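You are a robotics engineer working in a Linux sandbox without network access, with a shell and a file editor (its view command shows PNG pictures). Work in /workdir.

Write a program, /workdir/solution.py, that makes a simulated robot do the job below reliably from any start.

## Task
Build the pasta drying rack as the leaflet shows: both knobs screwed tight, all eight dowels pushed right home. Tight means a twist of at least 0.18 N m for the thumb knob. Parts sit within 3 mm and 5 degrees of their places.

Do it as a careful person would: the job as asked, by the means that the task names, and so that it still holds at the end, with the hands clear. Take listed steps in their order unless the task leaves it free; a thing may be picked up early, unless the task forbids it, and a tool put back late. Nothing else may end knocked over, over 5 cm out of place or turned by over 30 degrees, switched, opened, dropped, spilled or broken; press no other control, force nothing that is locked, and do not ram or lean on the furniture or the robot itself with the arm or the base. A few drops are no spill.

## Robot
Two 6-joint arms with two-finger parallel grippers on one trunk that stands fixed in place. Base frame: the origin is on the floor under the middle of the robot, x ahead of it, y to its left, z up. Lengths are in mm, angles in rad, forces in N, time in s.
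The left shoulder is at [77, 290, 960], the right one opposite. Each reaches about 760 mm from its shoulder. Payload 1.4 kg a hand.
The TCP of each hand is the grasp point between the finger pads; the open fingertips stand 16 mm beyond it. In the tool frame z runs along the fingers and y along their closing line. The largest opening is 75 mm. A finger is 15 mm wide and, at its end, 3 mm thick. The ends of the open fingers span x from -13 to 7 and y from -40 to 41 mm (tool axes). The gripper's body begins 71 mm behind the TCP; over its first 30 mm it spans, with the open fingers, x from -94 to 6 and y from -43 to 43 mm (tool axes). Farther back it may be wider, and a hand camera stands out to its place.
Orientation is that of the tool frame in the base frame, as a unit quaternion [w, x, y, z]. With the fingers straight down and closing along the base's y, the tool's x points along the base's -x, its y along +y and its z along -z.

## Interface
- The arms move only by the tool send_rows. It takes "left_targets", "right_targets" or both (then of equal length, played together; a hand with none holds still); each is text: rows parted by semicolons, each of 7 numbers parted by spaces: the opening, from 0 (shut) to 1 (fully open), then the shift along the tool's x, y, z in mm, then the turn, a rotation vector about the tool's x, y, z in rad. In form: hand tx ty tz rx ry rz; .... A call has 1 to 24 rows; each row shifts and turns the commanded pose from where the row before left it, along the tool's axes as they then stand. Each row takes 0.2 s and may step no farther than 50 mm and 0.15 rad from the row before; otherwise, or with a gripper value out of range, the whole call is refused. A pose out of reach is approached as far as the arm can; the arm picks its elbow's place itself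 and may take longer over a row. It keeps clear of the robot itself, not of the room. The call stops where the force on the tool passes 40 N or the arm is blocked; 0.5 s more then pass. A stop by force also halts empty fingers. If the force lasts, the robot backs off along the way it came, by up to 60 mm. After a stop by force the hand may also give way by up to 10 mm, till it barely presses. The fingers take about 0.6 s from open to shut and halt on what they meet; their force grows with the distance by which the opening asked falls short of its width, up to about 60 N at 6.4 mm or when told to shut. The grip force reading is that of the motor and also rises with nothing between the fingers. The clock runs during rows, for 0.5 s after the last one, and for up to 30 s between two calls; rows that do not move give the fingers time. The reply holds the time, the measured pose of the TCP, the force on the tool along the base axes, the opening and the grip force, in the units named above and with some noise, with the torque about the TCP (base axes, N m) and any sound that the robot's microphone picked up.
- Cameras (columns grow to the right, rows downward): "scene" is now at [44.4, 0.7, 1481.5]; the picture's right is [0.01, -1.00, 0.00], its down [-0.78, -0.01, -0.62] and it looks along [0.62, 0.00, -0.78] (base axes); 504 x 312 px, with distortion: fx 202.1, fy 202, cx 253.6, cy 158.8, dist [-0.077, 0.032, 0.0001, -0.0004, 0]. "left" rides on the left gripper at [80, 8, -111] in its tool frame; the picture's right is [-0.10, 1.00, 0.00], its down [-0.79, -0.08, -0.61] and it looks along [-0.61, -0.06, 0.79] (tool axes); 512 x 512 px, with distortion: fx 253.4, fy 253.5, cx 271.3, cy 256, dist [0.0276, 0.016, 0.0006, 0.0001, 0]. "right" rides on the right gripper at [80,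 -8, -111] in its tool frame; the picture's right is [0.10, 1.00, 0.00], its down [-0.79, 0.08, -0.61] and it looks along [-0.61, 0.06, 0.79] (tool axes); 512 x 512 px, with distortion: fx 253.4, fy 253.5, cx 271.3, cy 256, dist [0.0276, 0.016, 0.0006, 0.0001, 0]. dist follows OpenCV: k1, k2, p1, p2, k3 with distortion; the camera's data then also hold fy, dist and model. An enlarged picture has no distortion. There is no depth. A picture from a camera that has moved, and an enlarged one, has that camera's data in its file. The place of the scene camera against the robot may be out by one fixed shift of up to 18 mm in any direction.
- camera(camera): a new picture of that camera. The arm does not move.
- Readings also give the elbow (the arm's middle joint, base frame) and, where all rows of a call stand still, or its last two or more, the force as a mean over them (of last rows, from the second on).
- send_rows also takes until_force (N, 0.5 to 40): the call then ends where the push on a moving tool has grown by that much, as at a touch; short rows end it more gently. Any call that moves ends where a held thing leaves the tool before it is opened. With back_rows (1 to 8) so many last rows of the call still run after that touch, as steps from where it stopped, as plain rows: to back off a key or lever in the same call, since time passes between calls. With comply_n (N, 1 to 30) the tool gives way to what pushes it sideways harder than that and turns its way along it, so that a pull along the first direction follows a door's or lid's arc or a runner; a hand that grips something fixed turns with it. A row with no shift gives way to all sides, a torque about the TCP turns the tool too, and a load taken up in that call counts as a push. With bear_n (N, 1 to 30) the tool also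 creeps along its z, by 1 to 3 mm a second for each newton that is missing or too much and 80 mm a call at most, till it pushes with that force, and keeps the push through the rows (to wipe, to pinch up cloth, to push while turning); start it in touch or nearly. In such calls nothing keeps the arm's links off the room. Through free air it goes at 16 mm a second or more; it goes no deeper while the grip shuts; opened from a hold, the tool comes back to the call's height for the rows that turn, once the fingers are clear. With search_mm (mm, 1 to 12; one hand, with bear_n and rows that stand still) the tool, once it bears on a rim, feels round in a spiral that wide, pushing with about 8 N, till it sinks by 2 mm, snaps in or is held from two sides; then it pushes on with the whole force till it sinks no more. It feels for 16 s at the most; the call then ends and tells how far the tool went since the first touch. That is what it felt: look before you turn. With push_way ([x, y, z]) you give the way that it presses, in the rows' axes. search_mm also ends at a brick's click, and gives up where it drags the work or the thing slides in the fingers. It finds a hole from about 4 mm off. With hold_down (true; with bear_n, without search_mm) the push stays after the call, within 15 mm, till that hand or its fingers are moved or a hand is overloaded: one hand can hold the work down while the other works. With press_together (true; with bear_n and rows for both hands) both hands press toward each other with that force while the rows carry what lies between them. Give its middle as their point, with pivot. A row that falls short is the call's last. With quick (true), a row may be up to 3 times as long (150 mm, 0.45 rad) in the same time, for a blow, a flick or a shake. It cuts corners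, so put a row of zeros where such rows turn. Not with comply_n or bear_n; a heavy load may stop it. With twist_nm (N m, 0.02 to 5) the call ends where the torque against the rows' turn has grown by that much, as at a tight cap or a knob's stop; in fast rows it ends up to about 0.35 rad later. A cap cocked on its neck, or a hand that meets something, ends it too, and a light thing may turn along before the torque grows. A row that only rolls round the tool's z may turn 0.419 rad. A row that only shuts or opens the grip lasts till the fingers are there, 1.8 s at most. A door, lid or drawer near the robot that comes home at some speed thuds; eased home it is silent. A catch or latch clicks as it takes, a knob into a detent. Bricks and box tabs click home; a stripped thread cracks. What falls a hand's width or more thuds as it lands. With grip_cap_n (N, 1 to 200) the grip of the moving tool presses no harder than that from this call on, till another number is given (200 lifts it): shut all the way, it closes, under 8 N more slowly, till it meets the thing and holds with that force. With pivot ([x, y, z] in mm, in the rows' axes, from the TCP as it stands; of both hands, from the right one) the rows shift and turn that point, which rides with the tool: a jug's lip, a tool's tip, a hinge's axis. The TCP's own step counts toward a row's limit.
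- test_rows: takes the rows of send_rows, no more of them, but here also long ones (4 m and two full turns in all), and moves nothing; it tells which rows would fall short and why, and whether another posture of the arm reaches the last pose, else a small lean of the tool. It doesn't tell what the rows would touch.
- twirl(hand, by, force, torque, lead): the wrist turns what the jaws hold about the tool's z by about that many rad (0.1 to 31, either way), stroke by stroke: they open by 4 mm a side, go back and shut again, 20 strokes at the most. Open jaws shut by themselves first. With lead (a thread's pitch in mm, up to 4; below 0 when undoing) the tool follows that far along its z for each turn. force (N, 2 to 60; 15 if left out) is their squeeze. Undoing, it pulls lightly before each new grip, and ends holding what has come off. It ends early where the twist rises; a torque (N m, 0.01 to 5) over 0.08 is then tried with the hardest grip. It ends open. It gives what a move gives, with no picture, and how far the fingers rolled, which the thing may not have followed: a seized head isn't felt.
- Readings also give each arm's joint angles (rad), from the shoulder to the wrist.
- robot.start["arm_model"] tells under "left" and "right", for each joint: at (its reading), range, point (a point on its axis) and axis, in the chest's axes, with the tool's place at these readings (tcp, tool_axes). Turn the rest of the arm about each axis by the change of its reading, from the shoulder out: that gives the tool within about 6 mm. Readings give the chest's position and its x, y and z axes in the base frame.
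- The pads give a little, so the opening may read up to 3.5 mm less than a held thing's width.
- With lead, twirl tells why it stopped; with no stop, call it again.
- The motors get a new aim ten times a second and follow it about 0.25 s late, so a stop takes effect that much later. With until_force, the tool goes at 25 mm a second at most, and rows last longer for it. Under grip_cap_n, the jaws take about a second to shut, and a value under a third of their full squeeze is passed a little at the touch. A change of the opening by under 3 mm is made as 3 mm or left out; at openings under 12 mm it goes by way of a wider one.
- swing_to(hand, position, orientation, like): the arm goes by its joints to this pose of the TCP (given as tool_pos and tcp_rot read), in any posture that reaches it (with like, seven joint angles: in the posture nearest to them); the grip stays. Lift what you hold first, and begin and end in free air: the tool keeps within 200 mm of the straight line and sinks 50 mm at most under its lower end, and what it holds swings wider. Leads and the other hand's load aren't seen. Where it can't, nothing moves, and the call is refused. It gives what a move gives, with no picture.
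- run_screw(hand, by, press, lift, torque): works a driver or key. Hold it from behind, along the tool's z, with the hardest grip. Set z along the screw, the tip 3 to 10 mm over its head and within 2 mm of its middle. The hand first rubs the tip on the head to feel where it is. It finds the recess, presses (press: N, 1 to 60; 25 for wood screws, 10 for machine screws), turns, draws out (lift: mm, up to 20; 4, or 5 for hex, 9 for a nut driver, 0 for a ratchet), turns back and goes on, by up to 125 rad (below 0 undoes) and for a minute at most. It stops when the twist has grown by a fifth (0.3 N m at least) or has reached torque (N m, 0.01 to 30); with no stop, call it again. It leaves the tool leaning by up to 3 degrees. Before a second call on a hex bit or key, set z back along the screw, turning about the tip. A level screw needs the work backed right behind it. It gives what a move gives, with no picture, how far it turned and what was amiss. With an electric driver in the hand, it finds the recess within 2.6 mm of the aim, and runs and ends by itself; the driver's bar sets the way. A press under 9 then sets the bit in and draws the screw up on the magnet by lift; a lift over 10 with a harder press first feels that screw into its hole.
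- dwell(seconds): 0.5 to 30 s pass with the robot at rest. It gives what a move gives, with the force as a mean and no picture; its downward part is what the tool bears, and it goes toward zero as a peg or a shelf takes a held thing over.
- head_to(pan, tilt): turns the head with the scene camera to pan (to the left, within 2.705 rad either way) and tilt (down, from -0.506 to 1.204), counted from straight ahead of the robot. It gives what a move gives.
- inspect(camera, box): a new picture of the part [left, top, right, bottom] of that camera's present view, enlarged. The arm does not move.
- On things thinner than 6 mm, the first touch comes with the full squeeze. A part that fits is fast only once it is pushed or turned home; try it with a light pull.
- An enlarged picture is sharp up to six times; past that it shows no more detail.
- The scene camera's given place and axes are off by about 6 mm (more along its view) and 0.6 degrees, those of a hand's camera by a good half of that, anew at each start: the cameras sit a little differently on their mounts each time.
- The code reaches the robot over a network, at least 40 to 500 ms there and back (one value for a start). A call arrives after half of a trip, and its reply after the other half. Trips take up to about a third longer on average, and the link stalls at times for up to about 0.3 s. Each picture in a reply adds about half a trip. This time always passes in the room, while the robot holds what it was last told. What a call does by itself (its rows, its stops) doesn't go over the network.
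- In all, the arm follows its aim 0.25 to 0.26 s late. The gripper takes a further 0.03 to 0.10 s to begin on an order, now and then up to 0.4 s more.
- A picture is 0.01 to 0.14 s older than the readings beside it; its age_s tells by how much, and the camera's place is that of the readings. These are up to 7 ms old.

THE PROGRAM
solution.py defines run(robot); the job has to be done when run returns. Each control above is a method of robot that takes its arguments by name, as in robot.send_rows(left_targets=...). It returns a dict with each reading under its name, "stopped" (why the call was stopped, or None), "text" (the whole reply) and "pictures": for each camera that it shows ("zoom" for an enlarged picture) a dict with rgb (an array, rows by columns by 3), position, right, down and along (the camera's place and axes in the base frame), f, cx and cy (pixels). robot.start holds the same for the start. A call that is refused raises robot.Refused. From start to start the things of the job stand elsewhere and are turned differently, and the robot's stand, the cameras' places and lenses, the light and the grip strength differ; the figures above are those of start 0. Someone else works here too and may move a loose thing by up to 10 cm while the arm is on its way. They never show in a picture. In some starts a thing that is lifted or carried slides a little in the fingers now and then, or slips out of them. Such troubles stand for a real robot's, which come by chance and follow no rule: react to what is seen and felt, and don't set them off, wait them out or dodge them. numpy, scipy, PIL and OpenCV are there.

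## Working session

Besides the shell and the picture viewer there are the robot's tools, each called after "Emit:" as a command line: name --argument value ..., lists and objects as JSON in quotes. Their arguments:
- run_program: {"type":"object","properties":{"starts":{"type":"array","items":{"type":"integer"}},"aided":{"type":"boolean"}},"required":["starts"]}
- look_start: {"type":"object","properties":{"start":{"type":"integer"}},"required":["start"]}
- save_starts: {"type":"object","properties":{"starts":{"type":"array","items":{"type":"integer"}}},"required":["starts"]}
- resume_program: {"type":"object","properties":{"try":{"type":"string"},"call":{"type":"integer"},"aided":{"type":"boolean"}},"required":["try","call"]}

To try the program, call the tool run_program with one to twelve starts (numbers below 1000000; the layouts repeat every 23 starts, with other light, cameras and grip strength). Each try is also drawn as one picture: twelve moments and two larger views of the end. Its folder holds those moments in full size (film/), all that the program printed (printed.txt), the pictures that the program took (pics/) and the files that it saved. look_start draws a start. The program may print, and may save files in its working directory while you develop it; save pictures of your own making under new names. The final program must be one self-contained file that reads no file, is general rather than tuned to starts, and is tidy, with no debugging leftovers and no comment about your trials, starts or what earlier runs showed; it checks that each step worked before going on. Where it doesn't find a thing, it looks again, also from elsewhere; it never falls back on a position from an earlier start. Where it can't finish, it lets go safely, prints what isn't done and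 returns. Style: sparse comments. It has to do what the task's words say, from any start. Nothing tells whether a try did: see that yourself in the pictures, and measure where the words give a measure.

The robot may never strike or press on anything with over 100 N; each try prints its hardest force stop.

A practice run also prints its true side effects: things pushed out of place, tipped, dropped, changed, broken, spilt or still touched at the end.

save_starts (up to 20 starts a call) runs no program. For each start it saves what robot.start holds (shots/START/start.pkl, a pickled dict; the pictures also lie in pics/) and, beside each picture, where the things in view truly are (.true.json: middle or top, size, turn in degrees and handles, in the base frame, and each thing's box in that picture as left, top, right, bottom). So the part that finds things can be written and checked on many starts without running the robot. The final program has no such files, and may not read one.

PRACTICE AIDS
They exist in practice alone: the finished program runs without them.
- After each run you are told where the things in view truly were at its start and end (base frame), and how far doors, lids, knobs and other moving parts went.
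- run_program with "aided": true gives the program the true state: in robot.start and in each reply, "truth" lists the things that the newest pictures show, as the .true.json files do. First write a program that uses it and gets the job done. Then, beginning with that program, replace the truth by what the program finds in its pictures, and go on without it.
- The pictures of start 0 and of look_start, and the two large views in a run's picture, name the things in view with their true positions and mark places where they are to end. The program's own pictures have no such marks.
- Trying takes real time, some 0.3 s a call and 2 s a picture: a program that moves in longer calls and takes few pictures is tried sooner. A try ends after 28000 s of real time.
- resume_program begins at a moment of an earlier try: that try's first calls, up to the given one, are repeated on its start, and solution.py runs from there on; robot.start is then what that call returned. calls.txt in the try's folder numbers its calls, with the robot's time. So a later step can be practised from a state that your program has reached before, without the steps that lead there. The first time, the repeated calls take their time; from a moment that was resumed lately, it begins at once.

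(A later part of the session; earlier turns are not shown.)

```bash
cd /workdir; cat src/k_build.py src/l_run.py
```

```text
from j_feed import *

POST_SEAT = FOOT[2] / 2 - TENON
BEAM_SEAT = shift(0, 0, POST_SEAT + POST_TOP + BEAM[2] / 2)
BEST_PLACE = np.array([415.0, 0.0])
FIRM_TWIST, BEARING_DOWN = 0.33, 3.5

POST_GRIPS = [(abs(pitch - 35) / 300, pose(tool_axes(0, pitch * DEG), (-3, 0, 142))) for pitch in (35, 27, 18, 8)]
BEAM_GRIPS = [(abs(pitch - 52) / 300 + abs(x + 5) / 300, pose(tool_axes(0, pitch * DEG), (x, 0, 6)))
              for pitch in (52, 46, 40, 58, 64) for x in (-5, -25, 15, 35)]
KNOB_GRIPS = [(abs(pitch - 50) / 400, corner_at(tool_axes(0, pitch * DEG), EZ * 3)) for pitch in (50, 44, 38, 56)]
DOWEL_GRIPS = [(abs(pitch - 75) / 300 + (10 - deep) / 60, corner_at(tool_axes(0, pitch * DEG), -EZ * deep))
               for pitch in (75, 65, 85) for deep in (10, 3.5)]
NUDGE_GRIPS = {"beam": np.array([pose(tool_axes(0, pitch * DEG), (-108, 0, 4)) for pitch in (20, 30, 40, 50, 60)]),
               "dowel": np.array([turned(EX, roll) @ corner_at(tool_axes(0, pitch * DEG), (-50, 0, -10))
                                  for roll in range(-50, 51, 10) for pitch in range(35, 86, 10)])}


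class Builder(Handler):
    """The steps of the leaflet."""

    def __init__(self, robot):
        super().__init__(robot)
        self.seats, self.holds, self.wound, self.offsets, self.askew, self.nudges = {}, {}, {}, {}, [], Counter()
        self.tight, self.unconfirmed, self.looked_over = {}, set(), False
        self.feed = self.engaged = None

    def bring(self, bodies, grips, base, seats, ways=()):
        """Takes up a loose one of the bodies for one of the (cost, seat) choices; returns its feed."""
        bodies = [body for body in bodies if not body.fitted]
        shape = bodies[0].shape
        ways = [shift(-shape.way * out) for out in (shape.depth + HOVER, shape.depth, 0)] + list(ways)
        for arm in (self.left, self.right):
            if arm.held and arm.held.name != bodies[0].name:
                self.lay_down(arm)
            elif arm.held:
                bodies = [arm.held]
        for _ in range(8):
            goals = [(cost, [base.pose() @ seat @ X for X in ways]) for cost, seat in seats]
            choice, holder = self.plan(bodies, grips, goals), self.holder(bodies)
            try:
                if choice:
                    arm, body, symmetry, grip, k = choice
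                    print('   plan', arm.side, body.name, body.point(), grip[:3, 3], grip[:3, 2], k)
                    body.relabel(symmetry)
                    if not holder:
                        self.take(arm, body, grip)
                    self.feed = Feed(self, arm, base, seats[k][1], ways)
                    return self.feed
                if holder:
                    self.regrip(holder, grips, goals)
                else:
                    self.fetch(bodies, grips, goals)
            except Moved:
                continue
        raise Trouble(f"the {bodies[0].name} could not be taken in a way that suits its place")

    def leave(self, feed):
        """Counts a part as sitting in its seat, until a look tells otherwise."""
        arm, body, out = feed.arm, feed.body, min(feed.distance(), feed.shape.depth)
        self.holds[body], self.seats[body] = (arm, inv(body.value)), feed.seat
        self.feed = arm.held = None
        body.fitted, self.looked_over = True, False
        self.seat(body, feed.base, out * (out > 2))
        if body not in self.knobs:
            self.unconfirmed.add(body)

    def let_go(self, feed):
        self.leave(feed)
        self.draw_back(feed.arm, feed.shape.opening)

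    def slipped(self, arm, body):
        feed = self.feed
        if feed and feed.body is body and body not in self.knobs and np.linalg.norm(feed.miss()[0]) < body.shape.depth + 12:
            self.leave(feed)
            self.engaged = arm, body.shape.opening
        else:
            super().slipped(arm, body)

    def standing_out(self, body, views=None):
        """Measures how far a fitted part is from home; None if it is not to be seen there."""
        way = body.shape.way
        if views is None:
            views = self.pictures(apply(body.pose(), body.shape.corners), None, 30)
            self.find_rack(views, body)

        def guess(out):
            self.seat(body, body.parent, out)
            body.loosen(spread(np.abs(way) * 1.2, 0))

        guesses = [lambda out=out: guess(out) for out in range(0, 16, 3)]
        if agreement(self.world.fit_best(views, [body], guesses, 0.12, judge=lambda: self.world.support(views, body, way))) < 0.5:
            self.seat(body, body.parent)
            return None
        out = -(apply(inv(self.seats[body]) @ body.value, body.shape.pivot) - body.shape.pivot) @ way
        print('   standing out', body.name, round(out, 2), round(self.world.support(views, body, way), 2))
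        return out

    def confirm(self, body):
        """Makes sure that a part is home, and takes hold of it for another push if it is not."""
        arm, grip = self.holds[body]
        self.draw_near(arm, body, grip)
        for limit in (2.0, 2.2, 2.6):
            out = self.standing_out(body)
            if out is None:
                self.park_both()
                out = self.standing_out(body)
            if out is None:
                self.lose(body)
                raise Trouble(f"the {body.name} has left its place")
            if out < limit:
                break
            base = body.parent
            self.take(arm, body, grip, 0)
            self.feed = Feed(self, arm, base, self.seats[body])
            self.feed.look()
            self.feed.press_home()
            self.let_go(self.feed)
        else:
            raise Trouble(f"the {body.name} does not stay home")
        self.unconfirmed.remove(body)
        if body not in self.dowels:
            body.pin(np.zeros(3), EZ, self.seats[body][2, 3], 0.1)
        for post in self.posts if body is self.beam else ():
            self.seats[post] = inv(BEAM_SEAT) @ self.seats[post]
            self.seat(post, self.beam)

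    def look_over(self):
        """A last look at the whole rack, with the hands clear."""
        self.park_both()
        self.reseat()
        views = self.pictures(np.vstack([apply(body.pose(), body.shape.corners) for body in self.rack()]), [self.world.head], 15)
        for side in (1, -1):
            views += self.pictures([self.beam.point(x, side * y, 0) for x in (-110, 110) for y in (-25, 160)], [self.world.head], 10)
        if agreement(self.find_rack(views, scales=(1, 10, 40))) < 0.55:
            raise Trouble("the rack is not where it should be")
        for dowel in self.dowels:
            out = self.standing_out(dowel, views)
            if out is None or out > 2:
                self.unconfirmed.add(dowel)
        self.offsets = {body: (inv(self.seats[body]) @ body.value)[1, 3] for body in [self.beam] + self.dowels}
        print('   askew', np.array(list(self.offsets.values())).round(1))
        self.askew = [body for body, offset in self.offsets.items()
                      if abs(offset) > (1.5 if body is self.beam else 1.0) + 0.25 * self.nudges[body]]
        self.looked_over = True

    def straighten(self, body):
        """Pushes a part that has swung sideways in its seat back in line, with one finger."""
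        shape, side = body.shape, np.sign(self.offsets[body])
        self.askew.remove(body)
        self.nudges[body] += 1
        line = lambda: body.parent.pose() @ self.seats[body] @ shape.settled(0)
        grips, opening, options = shift(0, -2 * side, 0) @ NUDGE_GRIPS[body.name], shape.opening + 5, []
        for arm in (self.left, self.right):
            Q, margin = arm.ik(line() @ grips)
            merit = np.minimum(self.room(arm, ignore=[body], width=opening, alone=True).clearance(Q) / 40, ease(margin))
            options.append((merit.max(), arm, grips[merit.argmax()]))
        merit, arm, grip = max(options, key=lambda option: option[0])
        print('   straighten', arm.side, body.name, self.seats[body][:2, 3], side, round(merit, 2), grip[:3, 2])
        if merit < 0.03:
            return
        self.looked_over = False
        self.go(arm, self.stand_off(arm, line() @ grip), opening)
        self.find_rack(self.pictures(apply(self.beam.pose(), self.beam.shape.corners), [arm.camera, self.world.head], 60))
        self.engaged = arm, opening
        self.reach_in(arm, line() @ grip)
        self.find_rack(self.pictures(apply(self.beam.pose(), self.beam.shape.corners), [arm.camera], 60))
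        toward = np.sign(side * grip[1, 1])
        middle = apply(inv(arm.pose()) @ line(), apply(grip, (0, 0, 8)) * (1, 0, 0))[1]
        print('   nudge', round(toward * middle, 2))
        self.grip(arm, shape.width + max(2 * toward * middle, 1.0))
        self.engaged = None
        self.draw_back(arm, opening)

    def better_place(self, arm, seat):
        """Where the arms can work best on the rack, among the places to which the held post can slide the foot."""
        start, (lo, hi) = self.foot.pose(), self.foot.shape.boxes[0]
        others = np.vstack([apply(b.pose(), b.shape.balls()[:, :3]) for b in self.world.bodies
                            if b.known and b.parent is self.board and b is not self.foot])
        apart = lambda X: box_distance(others, X, lo, hi).min()
        cost = lambda X: np.linalg.norm((X[:2, 3] - BEST_PLACE) * (1, 0.6)) + 0.12 * np.linalg.norm(gap(start, X)[0]) \
            + 3 * abs(heading(X) / DEG) + 0.15 * max(48 - apart(X), 0) ** 2
        targets = [flat(start[:3, 3] + (dx, dy, 0), heading(start) * keep)
                   for dx in range(-220, 61, 10) for dy in range(-140, 141, 10) for keep in (0, 0.3, 0.6, 1)]
        targets = [X for X in targets if self.inside(inv(self.board.pose()) @ X)[0] > 70]
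        room = self.room(arm, ignore=[self.foot, arm.held], alone=True)
        for target in sorted(targets, key=cost):
            path = [between(start, target, t) for t in np.linspace(0, 1, 12)]
            Q, margin = arm.ik(np.array([self.hand_for(arm, arm.held, X @ seat) for X in path]))
            if min(map(apart, path)) > min(apart(start) - 2, 20) and margin.min() > 0.03 and room.clearance(Q).min() > 8:
                return target
        return start

    def slide_foot(self, feed):
        arm, post, seat = feed.arm, feed.body, feed.seat
        start, target, trim = self.foot.pose(), self.better_place(arm, seat), np.zeros(4)
        d, w = gap(start, target)
        if np.linalg.norm(d) < 15 and abs(w[2]) < 4 * DEG:
            return
        self.park(self.other(arm))
        count = int(max(np.linalg.norm(d) / 20, abs(w[2]) / 0.1)) + 1
        for k in range(1, count + 4):
            wanted = between(start, target, min(k / count, 1)) @ seat
            X = shift(trim[:3]) @ wanted @ flat((0, 0, 0), trim[3])
            pull = unit(d) * 1.2 * (k <= count)
            self.play(arm, self.steps(arm.aim, self.aim_for(arm, self.hand_for(arm, post, X), [(pull, post.point())]), 5, 0.03))
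            self.find_held(arm, self.pictures(apply(post.pose(), post.shape.corners), [arm.camera], 25), (CREEPS, SLID))
            miss, turn = gap(post.pose(), wanted)
            trim += 0.4 * np.r_[miss[:2], 0, turn[2]]
            now = inv(self.board.pose()) @ post.pose() @ inv(seat)
            self.foot.place(self.board, flat(np.r_[now[:2, 3], FOOT[2] / 2], heading(now)), spread((2, 2, 0.1), (0.06, 0.06, 2)))
            if np.linalg.norm(miss) > 15:
                break
        feed.trim[:], feed.out = 0, 0.0
        with suppress(Trouble):
            feed.look(wide=True)
        if feed.distance() > 2:
            feed.press_home()

    def set_post(self):
        taken = [self.seats[post][0, 3] for post in self.posts if post.fitted]
        seats = [(0.03 * (x < 0) + 0.02 * abs(quarter), shift(x, 0, POST_SEAT) @ turned(EZ, 90 * quarter))
                 for x in (POST_SPAN, -POST_SPAN) if x not in taken for quarter in (-1, 0, 1)]
        feed = self.bring(self.posts, POST_GRIPS, self.foot, seats)
        feed.arrive((80, 18, 240), (50, 42, 240))
        feed.enter()
        feed.press_home()
        if feed.distance() < 2:
            self.slide_foot(feed)
        self.let_go(feed)

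    def set_beam(self):
        feed = self.bring([self.beam], BEAM_GRIPS, self.foot, [(0, BEAM_SEAT)])
        feed.arrive((75, -8, 270), (35, -5, 270))
        feed.enter()
        feed.press_home()
        self.let_go(feed)

    def start_knob(self, post):
        """Sets a knob on a stud and turns it till it holds against a pull."""
        seats = [(0, shift(0, 0, STUD_TOP) @ X) for X in Knob.symmetries]
        feed = self.bring(self.knobs, KNOB_GRIPS, post, seats, [turned(EZ, -25), turned(EZ, -50)])
        arm, knob = feed.arm, feed.body
        self.wound[knob] = 0.0
        feed.arrive((30, 12, 240), (90, 12, 240))
        for _ in range(5):
            feed.line_up()
            feed.approach(-4.0, 1.5, 0.0, 7.0)
            feed.look()
            print('   knob rests', feed.distance(), feed.aside())
            if np.linalg.norm(feed.aside()) > 2.5:
                continue
            top, X = feed.mouths()[0], shift(feed.aside()) @ arm.pose()
            swing = np.array([turn_about(top, -EZ * a * DEG) @ X for a in range(6, 67, 6)])
            Q, margin = arm.ik(swing)
            free = (margin > 0.03) & (self.room(arm, ignore=[knob]).clearance(Q) > 1)
            swing = swing[:max(np.r_[free, False].argmin(), 4)]
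            self.play(arm, [self.aim_for(arm, Y, [(-EZ * 2, top)]) for Y in swing] + [self.aim_for(arm, swing[-1])])
            print('   turned', len(swing) * 6)
            if feed.holds_fast():
                self.wound[knob] = len(swing) * 6 * DEG
                self.let_go(feed)
                return
        raise Trouble("the knob would not take the thread")

    def knob_hand(self, knob, yaw, pitch):
        return corner_at(tool_axes(yaw, pitch), knob.point() + EZ * 4)

    def widest_swing(self, knob):
        """The best (arm, pitch, first heading, last heading) for strokes round a knob."""
        yaws, swings = np.arange(150, -151, -3) * DEG, []
        for arm in (self.left, self.right):
            room = self.room(arm, ignore=[knob], width=knob.shape.opening, alone=True)
            for pitch in np.array([40, 35, 45, 30, 50]) * DEG:
                good = np.ones(len(yaws), bool)
                for dip, least in ((0, 0.06), (4 * DEG, -1)):
                    Q, margin = arm.ik(np.array([self.knob_hand(knob, yaw, pitch - dip) for yaw in yaws]))
                    good &= (margin > least) & (room.clearance(Q) > 2)
                ends = np.flatnonzero(np.diff(np.r_[0, good, 0])).reshape(-1, 2)
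                for first, last in ends:
                    spare = max(last - first - 32, 0) // 2
                    swings.append((last - first - 2 * spare + 0.1 * spare - abs(pitch / DEG - 40) * 0.15, arm, pitch,
                                   yaws[first + spare], yaws[last - 1 - spare]))
        if not swings or max(s[0] for s in swings) < 6:
            raise Trouble("no hand can turn the knob")
        return max(swings, key=lambda swing: swing[0])[1:]

    def look_at_knob(self, arm, knob):
        """Finds the knob and the rack, which may have turned along with it; returns the gap under the knob."""
        views = self.pictures([knob.point() + EZ * 25, knob.point() - EZ * 35], [arm.camera], 30)

        def admit(scale, turn):
            knob.loosen(spread((0.05, 0.05, 0.3), 0))
            self.foot.loosen(NUDGED * scale)
            self.foot.loosen(spread(0, (0, 0, turn)), flat(knob.point()))

        report = self.world.fit_best(views, self.rack(), [lambda: admit(2, 0), lambda: admit(20, 0), lambda: admit(20, 7)])
        if report.get(knob, (0, 0))[0] < 0.4 or agreement(report) < 0.55:
            raise Trouble("the knob is not where it should be")
        return knob.value[2, 3] - POST_TOP - BEAM[2]

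    def twist(self, arm, X):
        """The hand's twist on a knob, by the motors' torque and by how far the wrist trails the pose X."""
        return (self.reply[arm.side + "_moment"][2] - gap(arm.read_pose, self.aim_for(arm, X))[1][2] / DEG * 0.26) / 2

    def screw_down(self, knob):
        arm, pitch, first, last = self.widest_swing(knob)
        print('   swing', arm.side, pitch / DEG, first / DEG, last / DEG)
        hand, opening = lambda yaw: self.knob_hand(knob, yaw, pitch), knob.shape.opening - 4
        yaws, trim, twists = np.linspace(first, last, int((first - last) / 0.12) + 2), np.zeros(3), []
        self.park(self.other(arm))
        self.go(arm, self.stand_off(arm, hand(first)), opening)
        self.look_at_knob(arm, knob)
        self.line(arm, hand(first), 10)
        self.engaged = arm, opening
        for stroke in range(150):
            self.settle(arm, hand(first), 3.0)
            to_go = THREAD_TURNS - self.wound[knob] / (2 * np.pi)
            if stroke % 2 == 0 or to_go < 1.5:
                seen = self.look_at_knob(arm, knob)
                trim += 0.4 * gap(arm.pose(), hand(first))[0]
                print('   stroke', stroke, 'to go', round(to_go, 2), 'gap', round(seen, 2), 'trim', trim)
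            if to_go < -2:
                break
            if min(to_go, seen) - (first - last) / (2 * np.pi) > 0.4 and not twists:
                self.grip(arm, 0, [self.aim_for(arm, hand(yaw)) for yaw in yaws[1:]])
            elif twist := self.feel_for_stop(arm, knob, hand, first, last, twists):
                if seen > 2.5:
                    raise Trouble("the knob binds before it is down")
                self.engaged, self.tight[knob] = None, twist
                self.draw_back(arm, opening)
                return
            if arm.width < knob.shape.width - 6:
                raise Trouble("the fingers missed the knob")
            self.wound[knob] += first - last
            knob.value[2, 3] -= (first - last) / (2 * np.pi)
            self.grip(arm, opening, [self.aim_for(arm, shift(trim + EZ * 4 * (k > 1)) @ hand(yaws[k])) for k in range(len(yaws) - 1)[::-1]])
        raise Trouble("the knob does not get tight")

    def feel_for_stop(self, arm, knob, hand, first, last, twists):
        """One stroke in small steps. Returns the twist once it has risen firmly over that of free running, else 0.

        The hand bears down, so that the rack does not turn along on the board.
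        """
        self.grip(arm, 0)
        yaw, rise, tight = first, np.zeros(1), False
        while yaw > last + 0.01 and not tight:
            yaw = max(yaw - (3.5 if rise[-1] > 0.08 or yaw == first else 8) * DEG, last)
            self.play(arm, self.steps(arm.aim, self.aim_for(arm, hand(yaw), [(-EZ * BEARING_DOWN, knob.point())]), 12))
            twists.append(self.twist(arm, hand(yaw)))
            free = np.clip(np.percentile(twists, 35), 0.03, 0.22) if len(twists) > 5 else 0.12
            rise = np.array(twists[-8:]) - free
            print('      yaw %.0f twist %.2f free %.2f' % (yaw / DEG, twists[-1], free), self.reply[arm.side + "_moment"][2], self.force(arm))
            tight = rise[-1] > FIRM_TWIST and (rise > 0.2).sum() > 1 or (rise > 0.2).sum() > 5
        self.line(arm, hand(yaw + 1.5 * DEG * tight), 12)
        return rise.max() * tight

    def set_knob(self, post):
        if not any(knob.parent is post for knob in self.knobs):
            self.start_knob(post)
        self.screw_down(next(knob for knob in self.knobs if knob.parent is post))

    def dowel_seat(self, x, side, roll=0):
        return flat((x, side * (BEAM[1] / 2 - HOLE_DEPTH + DOWEL_HALF), 0), -side * np.pi / 2) @ turned(EX, roll)

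    def set_dowel(self, x, side):
        seats = [(abs(roll) / 1500, self.dowel_seat(x, side, roll)) for roll in range(-70, 71, 10)]
        near = [dowel for dowel in self.dowels if (inv(self.foot.pose()) @ dowel.pose())[1, 3] * side > 0 and dowel.known and not dowel.fitted]
        self.reseat()
        feed = self.bring(near or self.dowels, DOWEL_GRIPS, self.beam, seats)
        feed.body.relabel(inv(feed.seat) @ self.dowel_seat(x, side))
        feed.seat = self.dowel_seat(x, side)
        self.park(self.other(feed.arm))
        feed.arrive()
        feed.enter(0)
        feed.press_home()
        self.let_go(feed)
from k_build import *


class Job(Builder):
    def prepare(self):
        self.park_both()
        self.find_work_board()
        self.list_parts()
        self.take_stock(lambda: True)
        for arm in (self.left, self.right):
            self.calibrate(arm)
        self.take_stock(lambda: all(body.known for body in self.parts()))

    def to_do(self):
        """The steps that are left, in the leaflet's order, as (words, method, arguments)."""
        steps = [(f"pushing a {body.name} home", self.confirm, (body,)) for body in self.rack() if body in self.unconfirmed]
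        steps += [("a post", self.set_post, ()) for post in self.posts if not post.fitted]
        steps += [("the beam", self.set_beam, ())] * (not self.beam.fitted)
        steps += [("a knob", self.set_knob, (post,)) for post in sorted(self.posts, key=lambda post: -post.value[0, 3])
                  if not any(knob.parent is post for knob in self.tight)]
        filled = [self.seats[dowel][:2, 3] for dowel in self.dowels if dowel.fitted]
        steps += [(f"a dowel from the {words}", self.set_dowel, (x, side)) for words, side in (("left", 1), ("right", -1))
                  for x in HOLES if not any(at == x and y * side > 0 for at, y in filled)]
        steps += [(f"straightening a {body.name}", self.straighten, (body,)) for body in self.askew]
        return steps + [("a last look", self.look_over, ())] * (not self.looked_over)

    def free_hands(self):
        feed, engaged, self.feed, self.engaged = self.feed, self.engaged, None, None
        if feed is not None and feed.arm.held is feed.body and not feed.back_out():
            self.let_go(feed)
        if engaged is not None:
            self.draw_back(*engaged)

    def recover(self):
        self.free_hands()
        self.park_both()
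        self.reseat()
        self.take_stock(lambda: all(body.known for body in self.parts()))

    def build(self):
        in_a_row = in_all = 0
        while self.to_do():
            try:
                if in_a_row:
                    self.recover()
                if not self.foot.known:
                    raise Trouble("the foot was not found")
                _, step, arguments = self.to_do()[0]
                step(*arguments)
                in_a_row = 0
            except Trouble as trouble:
                print('TROUBLE', trouble)
                in_a_row, in_all = in_a_row + 1, in_all + 1
                if in_a_row > 5 or in_all > 30:
                    raise
        self.park_both()

    def report(self):
        crooked = [body.name for body, offset in self.offsets.items() if abs(offset) > 2.2]
        print("The rack is built; the knobs took", " and ".join(f"{twist:.2f}" for twist in self.tight.values()), "N m.")
        if crooked:
            print("Not done: straightening a", " and a ".join(crooked))

    def stand_down(self):
        """Leaves things as safely as it can."""
        laying_down = [lambda arm=arm: arm.held and self.lay_down(arm) for arm in (self.left, self.right)]
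        for action in (self.free_hands, *laying_down, self.park_both):
            try:
                action()
            except Trouble as trouble:
                print("While standing down:", trouble)


def run(robot):
    job = Job(robot)
    try:
        job.prepare()
        job.build()
        job.report()
    except Trouble as trouble:
        left = [words for words, _, _ in job.to_do()] if job.board else ["the whole rack"]
        print(f"Stopped because {trouble}. Not done: {', '.join(left) or 'moving the hands clear'}.")
        job.stand_down()
```

```bash
cd /workdir; cat src/g_motion.py src/h_scene.py
```

```text
from f_find import *

JOINT_COST = np.array([450, 450, 330, 200, 170, 110.0])
ELBOW_ROOM = 18.0


class Trouble(Exception):
    """A step did not work out."""


class NoWay(Trouble):
    """An arm cannot get past what is round it."""


class Moved(Trouble):
    """A part has been found again, but somewhere else than planned for."""


class Room:
    """What one arm has to keep clear of."""

    def __init__(self, world, arm, ignore=(), width=None, keep_off=(), alone=False):
        self.arm, self.width = arm, arm.width if width is None else width
        known = [b for b in world.bodies if b.known and b not in ignore]
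        load = lambda a: np.vstack([np.zeros((0, 4))] + [
            np.c_[apply(inv(a.pose()) @ b.pose(), b.shape.balls()[:, :3]), b.shape.balls()[:, 3]] for b in known if b.carried_by(a)])
        self.load = load(arm)
        loose = [b for b in known if not any(b.carried_by(a) for a in world.arms.values())]
        self.boxes = [(b.pose(), lo, hi) for b in loose for lo, hi in b.shape.boxes] + [(np.eye(4), *box) for box in TRUNK]
        if world.board is not None:
            B, edge = world.board.pose(), BOARD[1] / 2 + 10
            self.boxes += [(B, np.array(lo, float), np.array(hi, float)) for lo, hi in (
                ((-280, -900, -60), (900, 900, -BOARD[2])), ((240, -900, -60), (900, 900, 330)),
                ((-200, edge, -60), (900, 900, 45)), ((-200, -900, -60), (900, -edge, 45)))]
        other = next(a for a in world.arms.values() if a is not arm)
        postures = [other.true_q()] + [other.ik(X)[0] for X in keep_off]
        centres, radii = other.balls(postures, other.width, load(other))
        self.other = centres.reshape(-1, 3), np.tile(radii, len(postures)) + ELBOW_ROOM
        self.alone = alone

    def clearance(self, Q):
        centres, radii = self.arm.balls(Q, self.width, self.load)
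        low, high = centres.min((0, 1)) - 110, centres.max((0, 1)) + 110
        least = np.full(len(centres), 60.0)
        for X, lo, hi in self.boxes:
            box = apply(X, corners(lo, hi))
            if (box.max(0) > low).all() and (box.min(0) < high).all():
                least = np.minimum(least, (box_distance(centres, X, lo, hi) - radii).min(1))
        near = ((self.other[0] > low - 50) & (self.other[0] < high + 50)).all(1)
        if near.any() and not self.alone:
            there, size = self.other[0][near], self.other[1][near]
            for k in range(0, len(centres), 64):
                apart = cdist(centres[k:k + 64].reshape(-1, 3), there) - size
                least[k:k + 64] = np.minimum(least[k:k + 64], (apart.min(1).reshape(-1, len(radii)) - radii).min(1))
        return least

    def route(self, start, goal, rng, wanted=22.0):
        """Way points in joint space: a lazy shortest path through postures drawn between the two."""
        arm, ends = self.arm, np.array([start, goal])
        at_ends = self.clearance(ends)
        length = lambda d: np.linalg.norm(d * JOINT_COST, axis=-1)

        def free(Q):
            need = np.min([np.minimum(c - 1.5 + 0.12 * length(Q - q), wanted) for c, q in zip(at_ends, ends)], 0)
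            return self.clearance(Q) >= need

        def passable(a, b):
            Q = np.linspace(a, b, int(length(b - a) / 14) + 2)
            return free(Q[::4]).all() and free(Q).all()

        if passable(start, goal):
            return ends
        for count, scatter in ((50, 0.2), (120, 0.35), (200, 0.5)):
            lifted = [arm.ik(shift(0, 0, up) @ arm.fk(q) @ shift(0, 0, -back))
                      for q in ends for up in (0, 30, 70, 130, 200) for back in (0, 50, 120) if up or back]
            t = rng.random((count, 1))
            Q = start + (goal - start) * t + rng.standard_normal((count, 6)) * scatter - [0, 0.7 * scatter, 0, 0, 0, 0]
            Q = np.vstack([q for q, margin in lifted if margin > 0.03] + [Q])
            Q = Q[(np.abs(arm.ik(arm.frames(Q)[:, 5] @ arm.tool)[0] - Q).max(1) < 0.01)
                  & (arm.ik(arm.frames(Q)[:, 5] @ arm.tool)[1] > 0.05)]
            Q = np.vstack([ends, Q[free(Q)]])
            cost, checked = length(Q[:, None] - Q[None]) + 40, set()
            for _ in range(250):
                far, before = dijkstra(cost, indices=0, return_predecessors=True)
                if not np.isfinite(far[1]):
                    break
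                path = [1]
                while path[0]:
                    path.insert(0, before[path[0]])
                for i, j in zip(path, path[1:]):
                    if (i, j) not in checked and not passable(Q[i], Q[j]):
                        cost[i, j] = cost[j, i] = np.inf
                        break
                    checked.add((i, j))
                else:
                    return Q[path]
        if wanted > 10:
            return self.route(start, goal, rng, 8.0)
        raise NoWay(f"no clear way for the {arm.side} arm")


class Driver:
    """Moves the arms in terms of where the hands truly are, and takes pictures."""

    def __init__(self, robot):
        self.robot, self.world, self.reply = robot, World(robot.start), robot.start
        self.left, self.right = self.world.arms["left"], self.world.arms["right"]
        self.frames = {side: robot.start["pictures"][side] for side in ("left", "right", "scene")}

    @property
    def board(self):
        return self.world.board

    def call(self, name, **arguments):
        try:
            reply = getattr(self.robot, name)(**arguments)
        except self.robot.Refused as refusal:
            raise Trouble(f"the robot refused {name}: {refusal}") from refusal
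        if "left_tool_pos" in reply:
            self.reply = reply
            self.world.read(reply)
        return reply

    def other(self, arm):
        return self.left if arm is self.right else self.right

    def room(self, arm, **options):
        return Room(self.world, arm, **options)

    def force(self, arm):
        return np.array(self.reply.get(arm.side + "_mean force") or self.reply[arm.side + "_ft_force"])

    def play(self, arm, aims):
        """Sends aims, one to a row. Returns why the robot stopped, if it did."""
        aims = [X for A, B in zip([arm.aim] + aims, aims) for X in self.steps(A, B, 48.0, 0.145)]
        for first in range(0, len(aims), 24):
            rows = []
            for X in aims[first:first + 24]:
                step = inv(arm.aim) @ X
                d, w = step[:3, 3].round(1), rotvec(step[:3, :3]).round(3)
                rows.append(" ".join(f"{v:.3f}" for v in (arm.opening, *d, *w)))
                arm.aim = arm.aim @ pose(rot(w), d)
            reply = self.call("send_rows", **{arm.side + "_targets": ";".join(rows)})
            stopped = reply["stopped"] or ("out of reach" if "out of reach" in reply["text"] else None)
            if stopped:
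                arm.aim, arm.in_step = arm.read_pose, False
            self.mind_grips()
            if stopped:
                return stopped
        return None

    def mind_grips(self):
        for arm in (self.left, self.right):
            body = arm.held
            if body is not None and arm.width < body.shape.width * 0.5:
                self.slipped(arm, body)
                raise Trouble(f"the {body.name} slipped out of the fingers")

    def slipped(self, arm, body):
        arm.held = None
        self.lose(body)

    def lose(self, body):
        body.attach(self.board)
        body.known = body.fitted = False

    def resync(self, arm):
        """Gives the robot the aim as a whole, since it takes a new one of its own when it stops short."""
        x, y, z, w = Rotation.from_matrix(arm.aim[:3, :3]).as_quat()
        try:
            self.call("swing_to", hand=arm.side, position=arm.aim[:3, 3].tolist(), orientation=[w, x, y, z],
                      like=self.reply[arm.side + "_joint angles"])
            arm.in_step = True
        except Trouble:
            pass

    def effort(self, arm, q, pushes=()):
        """Joint torques that bear what the hand holds and give these (force, point) pushes."""
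        move = arm.fk(q) @ inv(arm.pose())
        weights = [(EZ * b.shape.weight, apply(move, b.point(*b.shape.middle))) for b in self.world.bodies if b.parent is arm]
        return sum((arm.torques(q, force, point) for force, point in weights + list(pushes)), np.zeros(6))

    def offset(self, arm, q, pushes=()):
        effort = self.effort(arm, q, pushes)
        return effort / STIFFNESS - arm.errors(q, -effort)

    def aim_for(self, arm, X, pushes=()):
        """The pose to ask for so that the hand truly gets to X and pushes there."""
        q, _ = arm.ik(X)
        return arm.as_read(q + self.offset(arm, q, pushes)) @ inv(arm.fk(q)) @ X

    def steps(self, A, B, pace, turn=0.13):
        d, w = gap(A, B)
        n = int(max(1, np.ceil(np.linalg.norm(d) / pace), np.ceil(np.linalg.norm(w) / turn)))
        return [between(A, B, (k + 1) / n) for k in range(n)]

    def line(self, arm, X, pace=25.0):
        return self.play(arm, self.steps(arm.aim, self.aim_for(arm, X), pace))

    def nudge(self, arm, d, w=(0, 0, 0), pace=10.0):
        """Moves the aim by a shift and a turn in base axes."""
        X = arm.pose()
        step = inv(X) @ pose(rot(w) @ X[:3, :3], X[:3, 3] + d)
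        return self.play(arm, self.steps(arm.aim, arm.aim @ step, pace))

    def settle(self, arm, X, within=0.7, point=(0, 0, 0), tries=4):
        """Works off what friction leaves between the hand and X; point is the place in the hand that matters."""
        for _ in range(tries):
            d, w = gap(arm.pose(), X)
            if np.linalg.norm(apply(X, point) - apply(arm.pose(), point)) < within and np.linalg.norm(w) < 0.8 * DEG * within:
                return
            if np.linalg.norm(d) > 12:
                raise Trouble(f"the {arm.side} hand is held up")
            self.nudge(arm, d * 0.7, w * 0.7)

    def travel(self, arm, X, opening=None, ignore=(), pace=42.0):
        goal, margin = arm.ik(X)
        if margin < -0.02:
            raise Trouble(f"out of the {arm.side} arm's reach")
        arm.opening = arm.opening if opening is None else opening / FULL_OPEN
        room = self.room(arm, ignore=ignore, width=max(arm.width, opening or 0))
        way = room.route(arm.true_q(), goal, self.world.rng)
        Q = np.vstack([np.linspace(a, b, 60) for a, b in zip(way, way[1:])])
        poses = inv(arm.stand()) @ arm.frames(Q + np.linspace(self.offset(arm, Q[0]), self.offset(arm, Q[-1]), len(Q)))[:, 5] @ arm.tool
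        poses[0] = arm.aim
        moves = [gap(A, B) for A, B in zip(poses, poses[1:])]
        done = np.r_[0, np.cumsum([max(np.linalg.norm(d) / pace, np.linalg.norm(w) / 0.135) for d, w in moves])]
        n = int(np.ceil(done[-1] + 1.2))
        speeds = np.ones(n)
        speeds[[0, -1]] = 0.4
        marks = np.interp(np.cumsum(speeds) / speeds.sum() * done[-1], done, np.arange(len(done)))
        aims = [between(poses[min(int(m), len(poses) - 2)], poses[min(int(m), len(poses) - 2) + 1], m - min(int(m), len(poses) - 2))
                for m in marks]
        stopped = self.play(arm, aims)
        d, w = gap(arm.pose(), X)
        if not arm.in_step or np.linalg.norm(d) > 12 or np.linalg.norm(w) > 2.5 * DEG:
            self.resync(arm)
        if np.linalg.norm(gap(arm.pose(), X)[0]) > 22:
            raise Trouble(f"the {arm.side} arm did not arrive: {stopped}")

    def grip(self, arm, width, then=()):
        arm.opening = width / FULL_OPEN
        return self.play(arm, [arm.aim, *then])

    def view(self, camera, points=None, border=25.0):
        """A picture, enlarged round the points if there are any; None if they lie outside it."""
        if points is None:
            self.frames[camera.name] = picture = self.call("camera", camera=camera.name)["pictures"][camera.name]
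        else:
            whole = View(self.frames[camera.name], camera)
            uv, depth = whole.project(np.atleast_2d(points))
            if depth.min() < 20 or not whole.shows(np.atleast_2d(points)).any():
                return None
            uv = np.clip(uv, 0, whole.size)
            need = uv.max(0) - uv.min(0) + 2 * border * whole.f[0] / depth.min()
            half = whole.size / 2 * np.clip((need / whole.size).max(), 1 / 6, 1)
            middle = np.clip((uv.max(0) + uv.min(0)) / 2, half, whole.size - half)
            box = [int(round(v)) for v in np.r_[middle - half, middle + half]]
            picture = self.call("inspect", camera=camera.name, box=box)["pictures"]["zoom"]
        if camera.parent is not None:
            camera.parent.read_camera(picture)
        return View(picture, camera)
from g_motion import *

ON_BOARD = spread((5, 5, 0.15), (0.06, 0.06, 3))
PROPPED = spread((5, 5, 5), (5, 5, 3))
JOSTLED = spread((1.5, 1.5, 0), (0, 0, 1))
NUDGED = spread((0.15, 0.15, 0), (0, 0, 0.08))
SHOVED = spread((8, 8, 1), (0.5, 0.5, 5))
RAISED = spread(6, 2)


class Scene(Driver):
    """Finds the parts and learns the errors of the arms and cameras."""

    def cameras(self):
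        return [self.left.camera, self.right.camera, self.world.head]

    def parts(self):
        return [self.foot, self.beam] + self.posts + self.dowels + self.knobs

    def rack(self):
        return [body for body in self.parts() if body.carried_by(self.foot)]

    def frame(self):
        return [body for body in self.rack() if body not in self.dowels]

    def wobble(self, body, scale):
        body.loosen(spread(*body.shape.play) * scale, body.pose() @ shift(body.shape.pivot))

    def seat(self, body, parent, out=0.0):
        """Takes a part to be so far short of its seat, within its play."""
        body.place(parent, self.seats[body] @ body.shape.settled(out), np.zeros(6))
        self.wobble(body, 1 + out / 4)

    def reseat(self):
        """Forgets the errors that the fitted parts have gathered against each other."""
        for body in self.rack():
            if body.fitted and body not in self.knobs:
                self.seat(body, body.parent)

    def find_rack(self, views, without=None, scales=(1, 10)):
        """Fits the rack's frame, which may have been shifted or swayed."""
        def admit(scale):
            self.foot.loosen(NUDGED * scale)
            if self.beam.fitted and self.beam is not without:
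                self.wobble(self.beam, 0.6 * np.sqrt(scale))

        bodies = [body for body in self.frame() if not body.carried_by(without or self.world.head)]
        return self.world.fit_best(views, bodies, [lambda s=s: admit(s) for s in scales])

    def park(self, arm):
        s = -arm.sign
        X = pose(tool_axes(-s * 10 * DEG, 70 * DEG), (270, s * 480, 1000))
        if np.linalg.norm(gap(arm.pose(), X)[0]) > 15:
            self.travel(arm, X)
            self.resync(arm)

    def park_both(self):
        try:
            self.park(self.left)
        except Trouble:
            self.park(self.right)
            self.park(self.left)
        self.park(self.right)

    def overview(self):
        """Enlarged pictures from the head that together cover the work area."""
        B = self.board.pose()
        tiles = [corners((near, y - 180, 0), (far, y + 180, 0)) for near, far in ((-280, 60), (0, 330)) for y in (-340, 0, 340)]
        return [v for v in (self.view(self.world.head, apply(B, tile), 5) for tile in tiles) if v]

    def find_work_board(self):
        for pan, tilt in ((0.0, 0.95), (0.3, 0.95), (-0.3, 0.95), (0.0, 0.7), (0.0, 1.15)):
            self.call("head_to", pan=pan, tilt=tilt)
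            picture = self.frames["scene"] = self.call("camera", camera="scene")["pictures"]["scene"]
            if self.world.head is None:
                self.world.head = Body(self.world.filter, None, np.eye(4), np.zeros(6), name="scene")
            self.world.head.place(None, camera_pose(picture), spread((11, 11, 14), 0.45))
            view = View(picture, self.world.head)
            cast = colour_cast(view.rgb)
            if cast is None:
                continue
            view.camera.cast = cast
            X = find_board(view)
            if X is not None and view.shows(apply(X, Board().corners), 8).all():
                self.world.board = self.world.add("board", Board(), None, X, spread(18, (0.02, 0.02, 1.2)))
                self.first_views = self.overview()
                self.world.fit(self.first_views)
                return
        raise Trouble("the work board was not found")

    def list_parts(self):
        def unseen(name, shape, count):
            bodies = [self.world.add(name, shape, self.board, np.eye(4), np.zeros(6)) for _ in range(count)]
            for body in bodies:
                body.known = False
            return bodies

        (self.foot,), (self.beam,) = unseen("foot", Foot(), 1), unseen("beam", Beam(), 1)
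        self.posts, self.dowels, self.knobs = unseen("post", Post(), 2), unseen("dowel", Dowel(), 8), unseen("knob", Knob(), 2)

    def inside(self, X):
        """How far a pose on the board lies inside its edge, and the way out over the nearest edge."""
        room = BOARD[:2] / 2 - np.abs(X[:2, 3])
        axis = room.argmin()
        return room[axis], np.eye(3)[axis] * np.sign(X[axis, 3])

    def raised(self, X, up):
        """A place on the board that the head sees in the same spot, but higher."""
        sight = apply(inv(self.board.pose()), self.world.head.point()) - X[:3, 3]
        return shift(sight / sight[2] * up) @ X

    def lying(self, X, *poses):
        """Guesses (pose on the board, doubt) for a part that is seen at X and lies in one of these ways."""
        levels = [(0, ON_BOARD), (5, PROPPED)] if self.inside(X)[0] > -10 else [(-BOARD[2], ON_BOARD), (-6, PROPPED)]
        if self.foot.known and box_distance(apply(self.board.pose(), X[:3, 3]), self.foot.pose(), *self.foot.shape.boxes[0]) < 60:
            levels += [(FOOT[2], ON_BOARD), (12, PROPPED * 1.4)]
        return [(self.raised(X, up) @ local, sigmas) for up, sigmas in levels for local in poses]

    def rods(self, survey, pattern, count, apart):
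        """Likely places of something long and wooden; on a table of the same colour it shows only as a change."""
        return [found for colour in ("wood", "new") for found in survey.search(colour, *pattern, HALF_TURN, count, apart)]

    def knob_guesses(self, X):
        room, out = self.inside(X)
        levels = [z for z, possible in ((0, room > -6), (-BOARD[2], room < 6)) if possible]
        if self.foot.known and box_distance(apply(self.board.pose(), X[:3, 3]), self.foot.pose(), *self.foot.shape.boxes[0]) < 20:
            levels.append(FOOT[2])
        flat_ways = [np.eye(4), shift(0, 0, KNOB_H) @ turned(EX, 180)]
        on_side = [flat((0, 0, 15.3), yaw * DEG) @ turned(EY, 90) @ shift(0, 0, -7) for yaw in range(0, 360, 45)]
        guesses = [(self.raised(X, z) @ local, spread((5, 5, 0.15), (0.1, 0.1, 0))) for local in flat_ways for z in levels]
        if -25 < room < 6:
            guesses += [(shift(-EZ * 4) @ X @ turned(np.cross(EZ, out), tilt), spread((4, 4, 2), (5, 5, 0))) for tilt in (25, 40)]
        return guesses + [(self.raised(X, levels[0]) @ local, spread((0.4, 5, 5), (14, 0.3, 0))) for local in on_side]

    def sightings(self, name, survey, count):
        """Likely places of a kind of part, as (score, guesses, what it stands in)."""
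        if name == "foot":
            return [(score, self.lying(X, shift(0, 0, FOOT[2] / 2)), None)
                    for score, X in survey.search("red", *slab_pattern(*FOOT), HALF_TURN, count)]
        if name == "beam":
            return [(score, self.lying(X, Beam.rest, shift(0, 0, BEAM[1] / 2) @ turned(EX, 90)), None)
                    for score, X in survey.search("red", *slab_pattern(*BEAM, 9), HALF_TURN, count)]
        if name == "post":
            standing = survey.search("wood", *POST_PATTERN, count=count, bonus=survey.mean("dark", HOLDER_PATTERN) - 0.5)
            return [(score, [(X @ shift(x, 0, 0), spread((4, 4, 0.1), (0.6, 0.6, 1.4))) for x in (0, -9, 9)], Holder())
                    for score, X in standing] + [(score, self.lying(X, Post.rest, turned(EZ, 180) @ Post.rest), None)
                                                 for score, X in self.rods(survey, slab_pattern(170, 24, 22, 9), count, 25)]
        if name == "dowel":
            return [(score, [(X @ shift(0, 0, DOWEL_REST), spread((5, 5, 0.2), (0, 0.1, 2)))], Rest())
                    if survey.at("plain", REST_PATTERN, X) > 0.4
                    else (score, self.lying(self.raised(X @ shift(0, 0, 9), -9), Dowel.rest), None)
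                    for score, X in self.rods(survey, slab_pattern(150, 12, 15, 8), count, 12)]
        found = survey.search("dark", *KNOB_PATTERN, count=count, apart=14, bonus=0.5 * survey.mean("plain", KNOB_TOP) - 0.3)
        found += survey.search("grey", *UNDERSIDE_PATTERN, count=count, apart=14, bonus=-0.2)
        return [(score, self.knob_guesses(X), None) for score, X in found]

    def close_views(self, X, shape, views):
        """An enlarged picture from the head of a part at X, and those of the views that come from the hands."""
        return self.pictures(apply(X, shape.corners), [self.world.head], 25) + [v for v in views if v.camera is not self.world.head]

    def search_for(self, missing, views):
        survey = Survey(self.world, views, self.first_views)
        for score, guesses, stand in sorted(self.sightings(missing[0].name, survey, len(missing) + 3), key=lambda s: -s[0]):
            if score < 0.25 or not missing:
                break
            body = missing[0]
            X = self.board.pose() @ guesses[0][0]
            if any(np.linalg.norm(b.point(*b.shape.middle) - apply(X, b.shape.middle)) < 11 for b in self.parts() if b.known):
                continue
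            close = self.close_views(X, body.shape, views)
            if stand is not None:
                stand = self.world.add("stand", stand, body, shift(0, 0, -guesses[0][0][2, 3]), np.zeros(6))
            group = self.frame() if body is self.foot else [body]
            report = self.world.fit_best(close, group, [lambda g=g: body.place(self.board, *g) for g in guesses], 2.0, 0.08)
            agree, seen = report.get(body, (0, 0))
            print('   sighting', body.name, round(score, 2), len(guesses), stand is not None, round(agree, 2), int(seen), body.point(), body.pose()[:3, 2])
            body.known = agree > 0.72 and seen > 24
            if body.known:
                missing.pop(0)
            if stand is not None:
                stand.attach(self.board)
                stand.known = body.known

    def take_stock(self, needed):
        """Checks the parts against new pictures and searches for those that are gone, till needed() is true."""
        for arm in (None, self.left, self.right):
            views = self.overview()
            if arm is not None:
                if arm.held or not self.vantage(arm, self.board.point(0, -arm.sign * 120, 0), arm.sign * 25, 55, 430):
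                    continue
                views.append(self.view(arm.camera))
            for body in self.parts():
                if body.known and not body.fitted and body.parent is self.board:
                    group = self.frame() if body is self.foot else [body]
                    changes = [lambda s=s: body.loosen(s, flat(body.point(*body.shape.middle))) for s in (JOSTLED, SHOVED)]
                    agree, seen = self.world.fit_best(self.close_views(body.pose(), body.shape, views), group, changes).get(body, (0, 0))
                    body.known = agree > 0.6 or seen < 10
                elif body.fitted and body in self.knobs and self.foot.known:
                    body.loosen(spread((0.3, 0.3, 2), 0))
                    agree, seen = self.world.fit(self.close_views(body.pose(), body.shape, views), [body]).get(body, (0, 0))
                    if agree < 0.4 and seen > 20 and body not in self.tight:
                        self.lose(body)
            for name in ("foot", "beam", "post", "dowel", "knob"):
                missing = [b for b in self.parts() if b.name == name and not b.known and not b.fitted]
                if missing:
                    self.search_for(missing, views)
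            if arm is not None:
                self.park(arm)
            if needed():
                return

    def vantage(self, arm, points, azimuth, elevation, distance=260.0, roll=0.0, keep_off=()):
        """Brings a hand's camera to the clear place nearest to the wish (in degrees and mm) that shows the points."""
        points = np.atleast_2d(points)
        steps = (range(-48, 49, 12), range(-24, 25, 8), (-40, 0, 40, 90, 150), (-40, -20, 0, 20, 40))
        away = np.stack(np.meshgrid(*steps), -1).reshape(-1, 4)
        wish = away[np.argsort(np.linalg.norm(away * (1, 1.3, 0.25, 0.5), axis=1))] + (azimuth, elevation + 90, distance, roll)
        sight = Rotation.from_euler("ZYZ", wish[:, [0, 1, 3]], degrees=True).as_matrix()
        eyes = points.mean(0) - sight[:, :, 2] * wish[:, 2:3]
        X = np.tile(np.eye(4), (len(wish), 1, 1))
        X[:, :3, :3] = sight @ rot(EY * 17 * DEG)
        X[:, :3, 3] = eyes - X[:, :3, :3] @ arm.camera.value[:3, 3]
        Q, margin = arm.ik(X)
        good = np.flatnonzero(margin > 0.08)[:400]
        if len(good):
            good = good[self.room(arm, keep_off=keep_off).clearance(Q[good]) > 26]
        occluders = self.world.occluders(arm.camera, arm)
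        for k in good[:60]:
            if self.world.hidden(eyes[k], points + unit(eyes[k] - points) * 20, occluders).mean() < 0.3:
                self.travel(arm, X[k])
                return True
        return False

    def pictures(self, points, cameras=None, border=25.0):
        """Enlarged pictures of the points from each camera that has a clear view of some of them."""
        points, views = np.atleast_2d(points), []
        for camera in cameras or self.cameras():
            if np.linalg.norm(camera.point() - points.mean(0)) < 480 or camera is self.world.head:
                views.append(self.view(camera, points, border))
        return [view for view in views if view]

    def calibrate(self, arm):
        target = self.board.point(0, -arm.sign * 60, 35)
        for azimuth, elevation, distance, roll in ((20, 50, 400, 0), (70, 30, 330, 45), (-5, 25, 330, -45), (50, 65, 290, -50),
                                                   (15, 55, 290, 60)):
            if self.vantage(arm, target, arm.sign * azimuth, elevation, distance, arm.sign * roll):
                view = self.view(arm.camera)
                cast = colour_cast(view.rgb)
                if cast is not None and not arm.camera.cast.any():
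                    arm.camera.cast = cast
                self.world.fit([view], [arm.fingers], 0.75)
                self.world.fit([view])
        self.park(arm)
```

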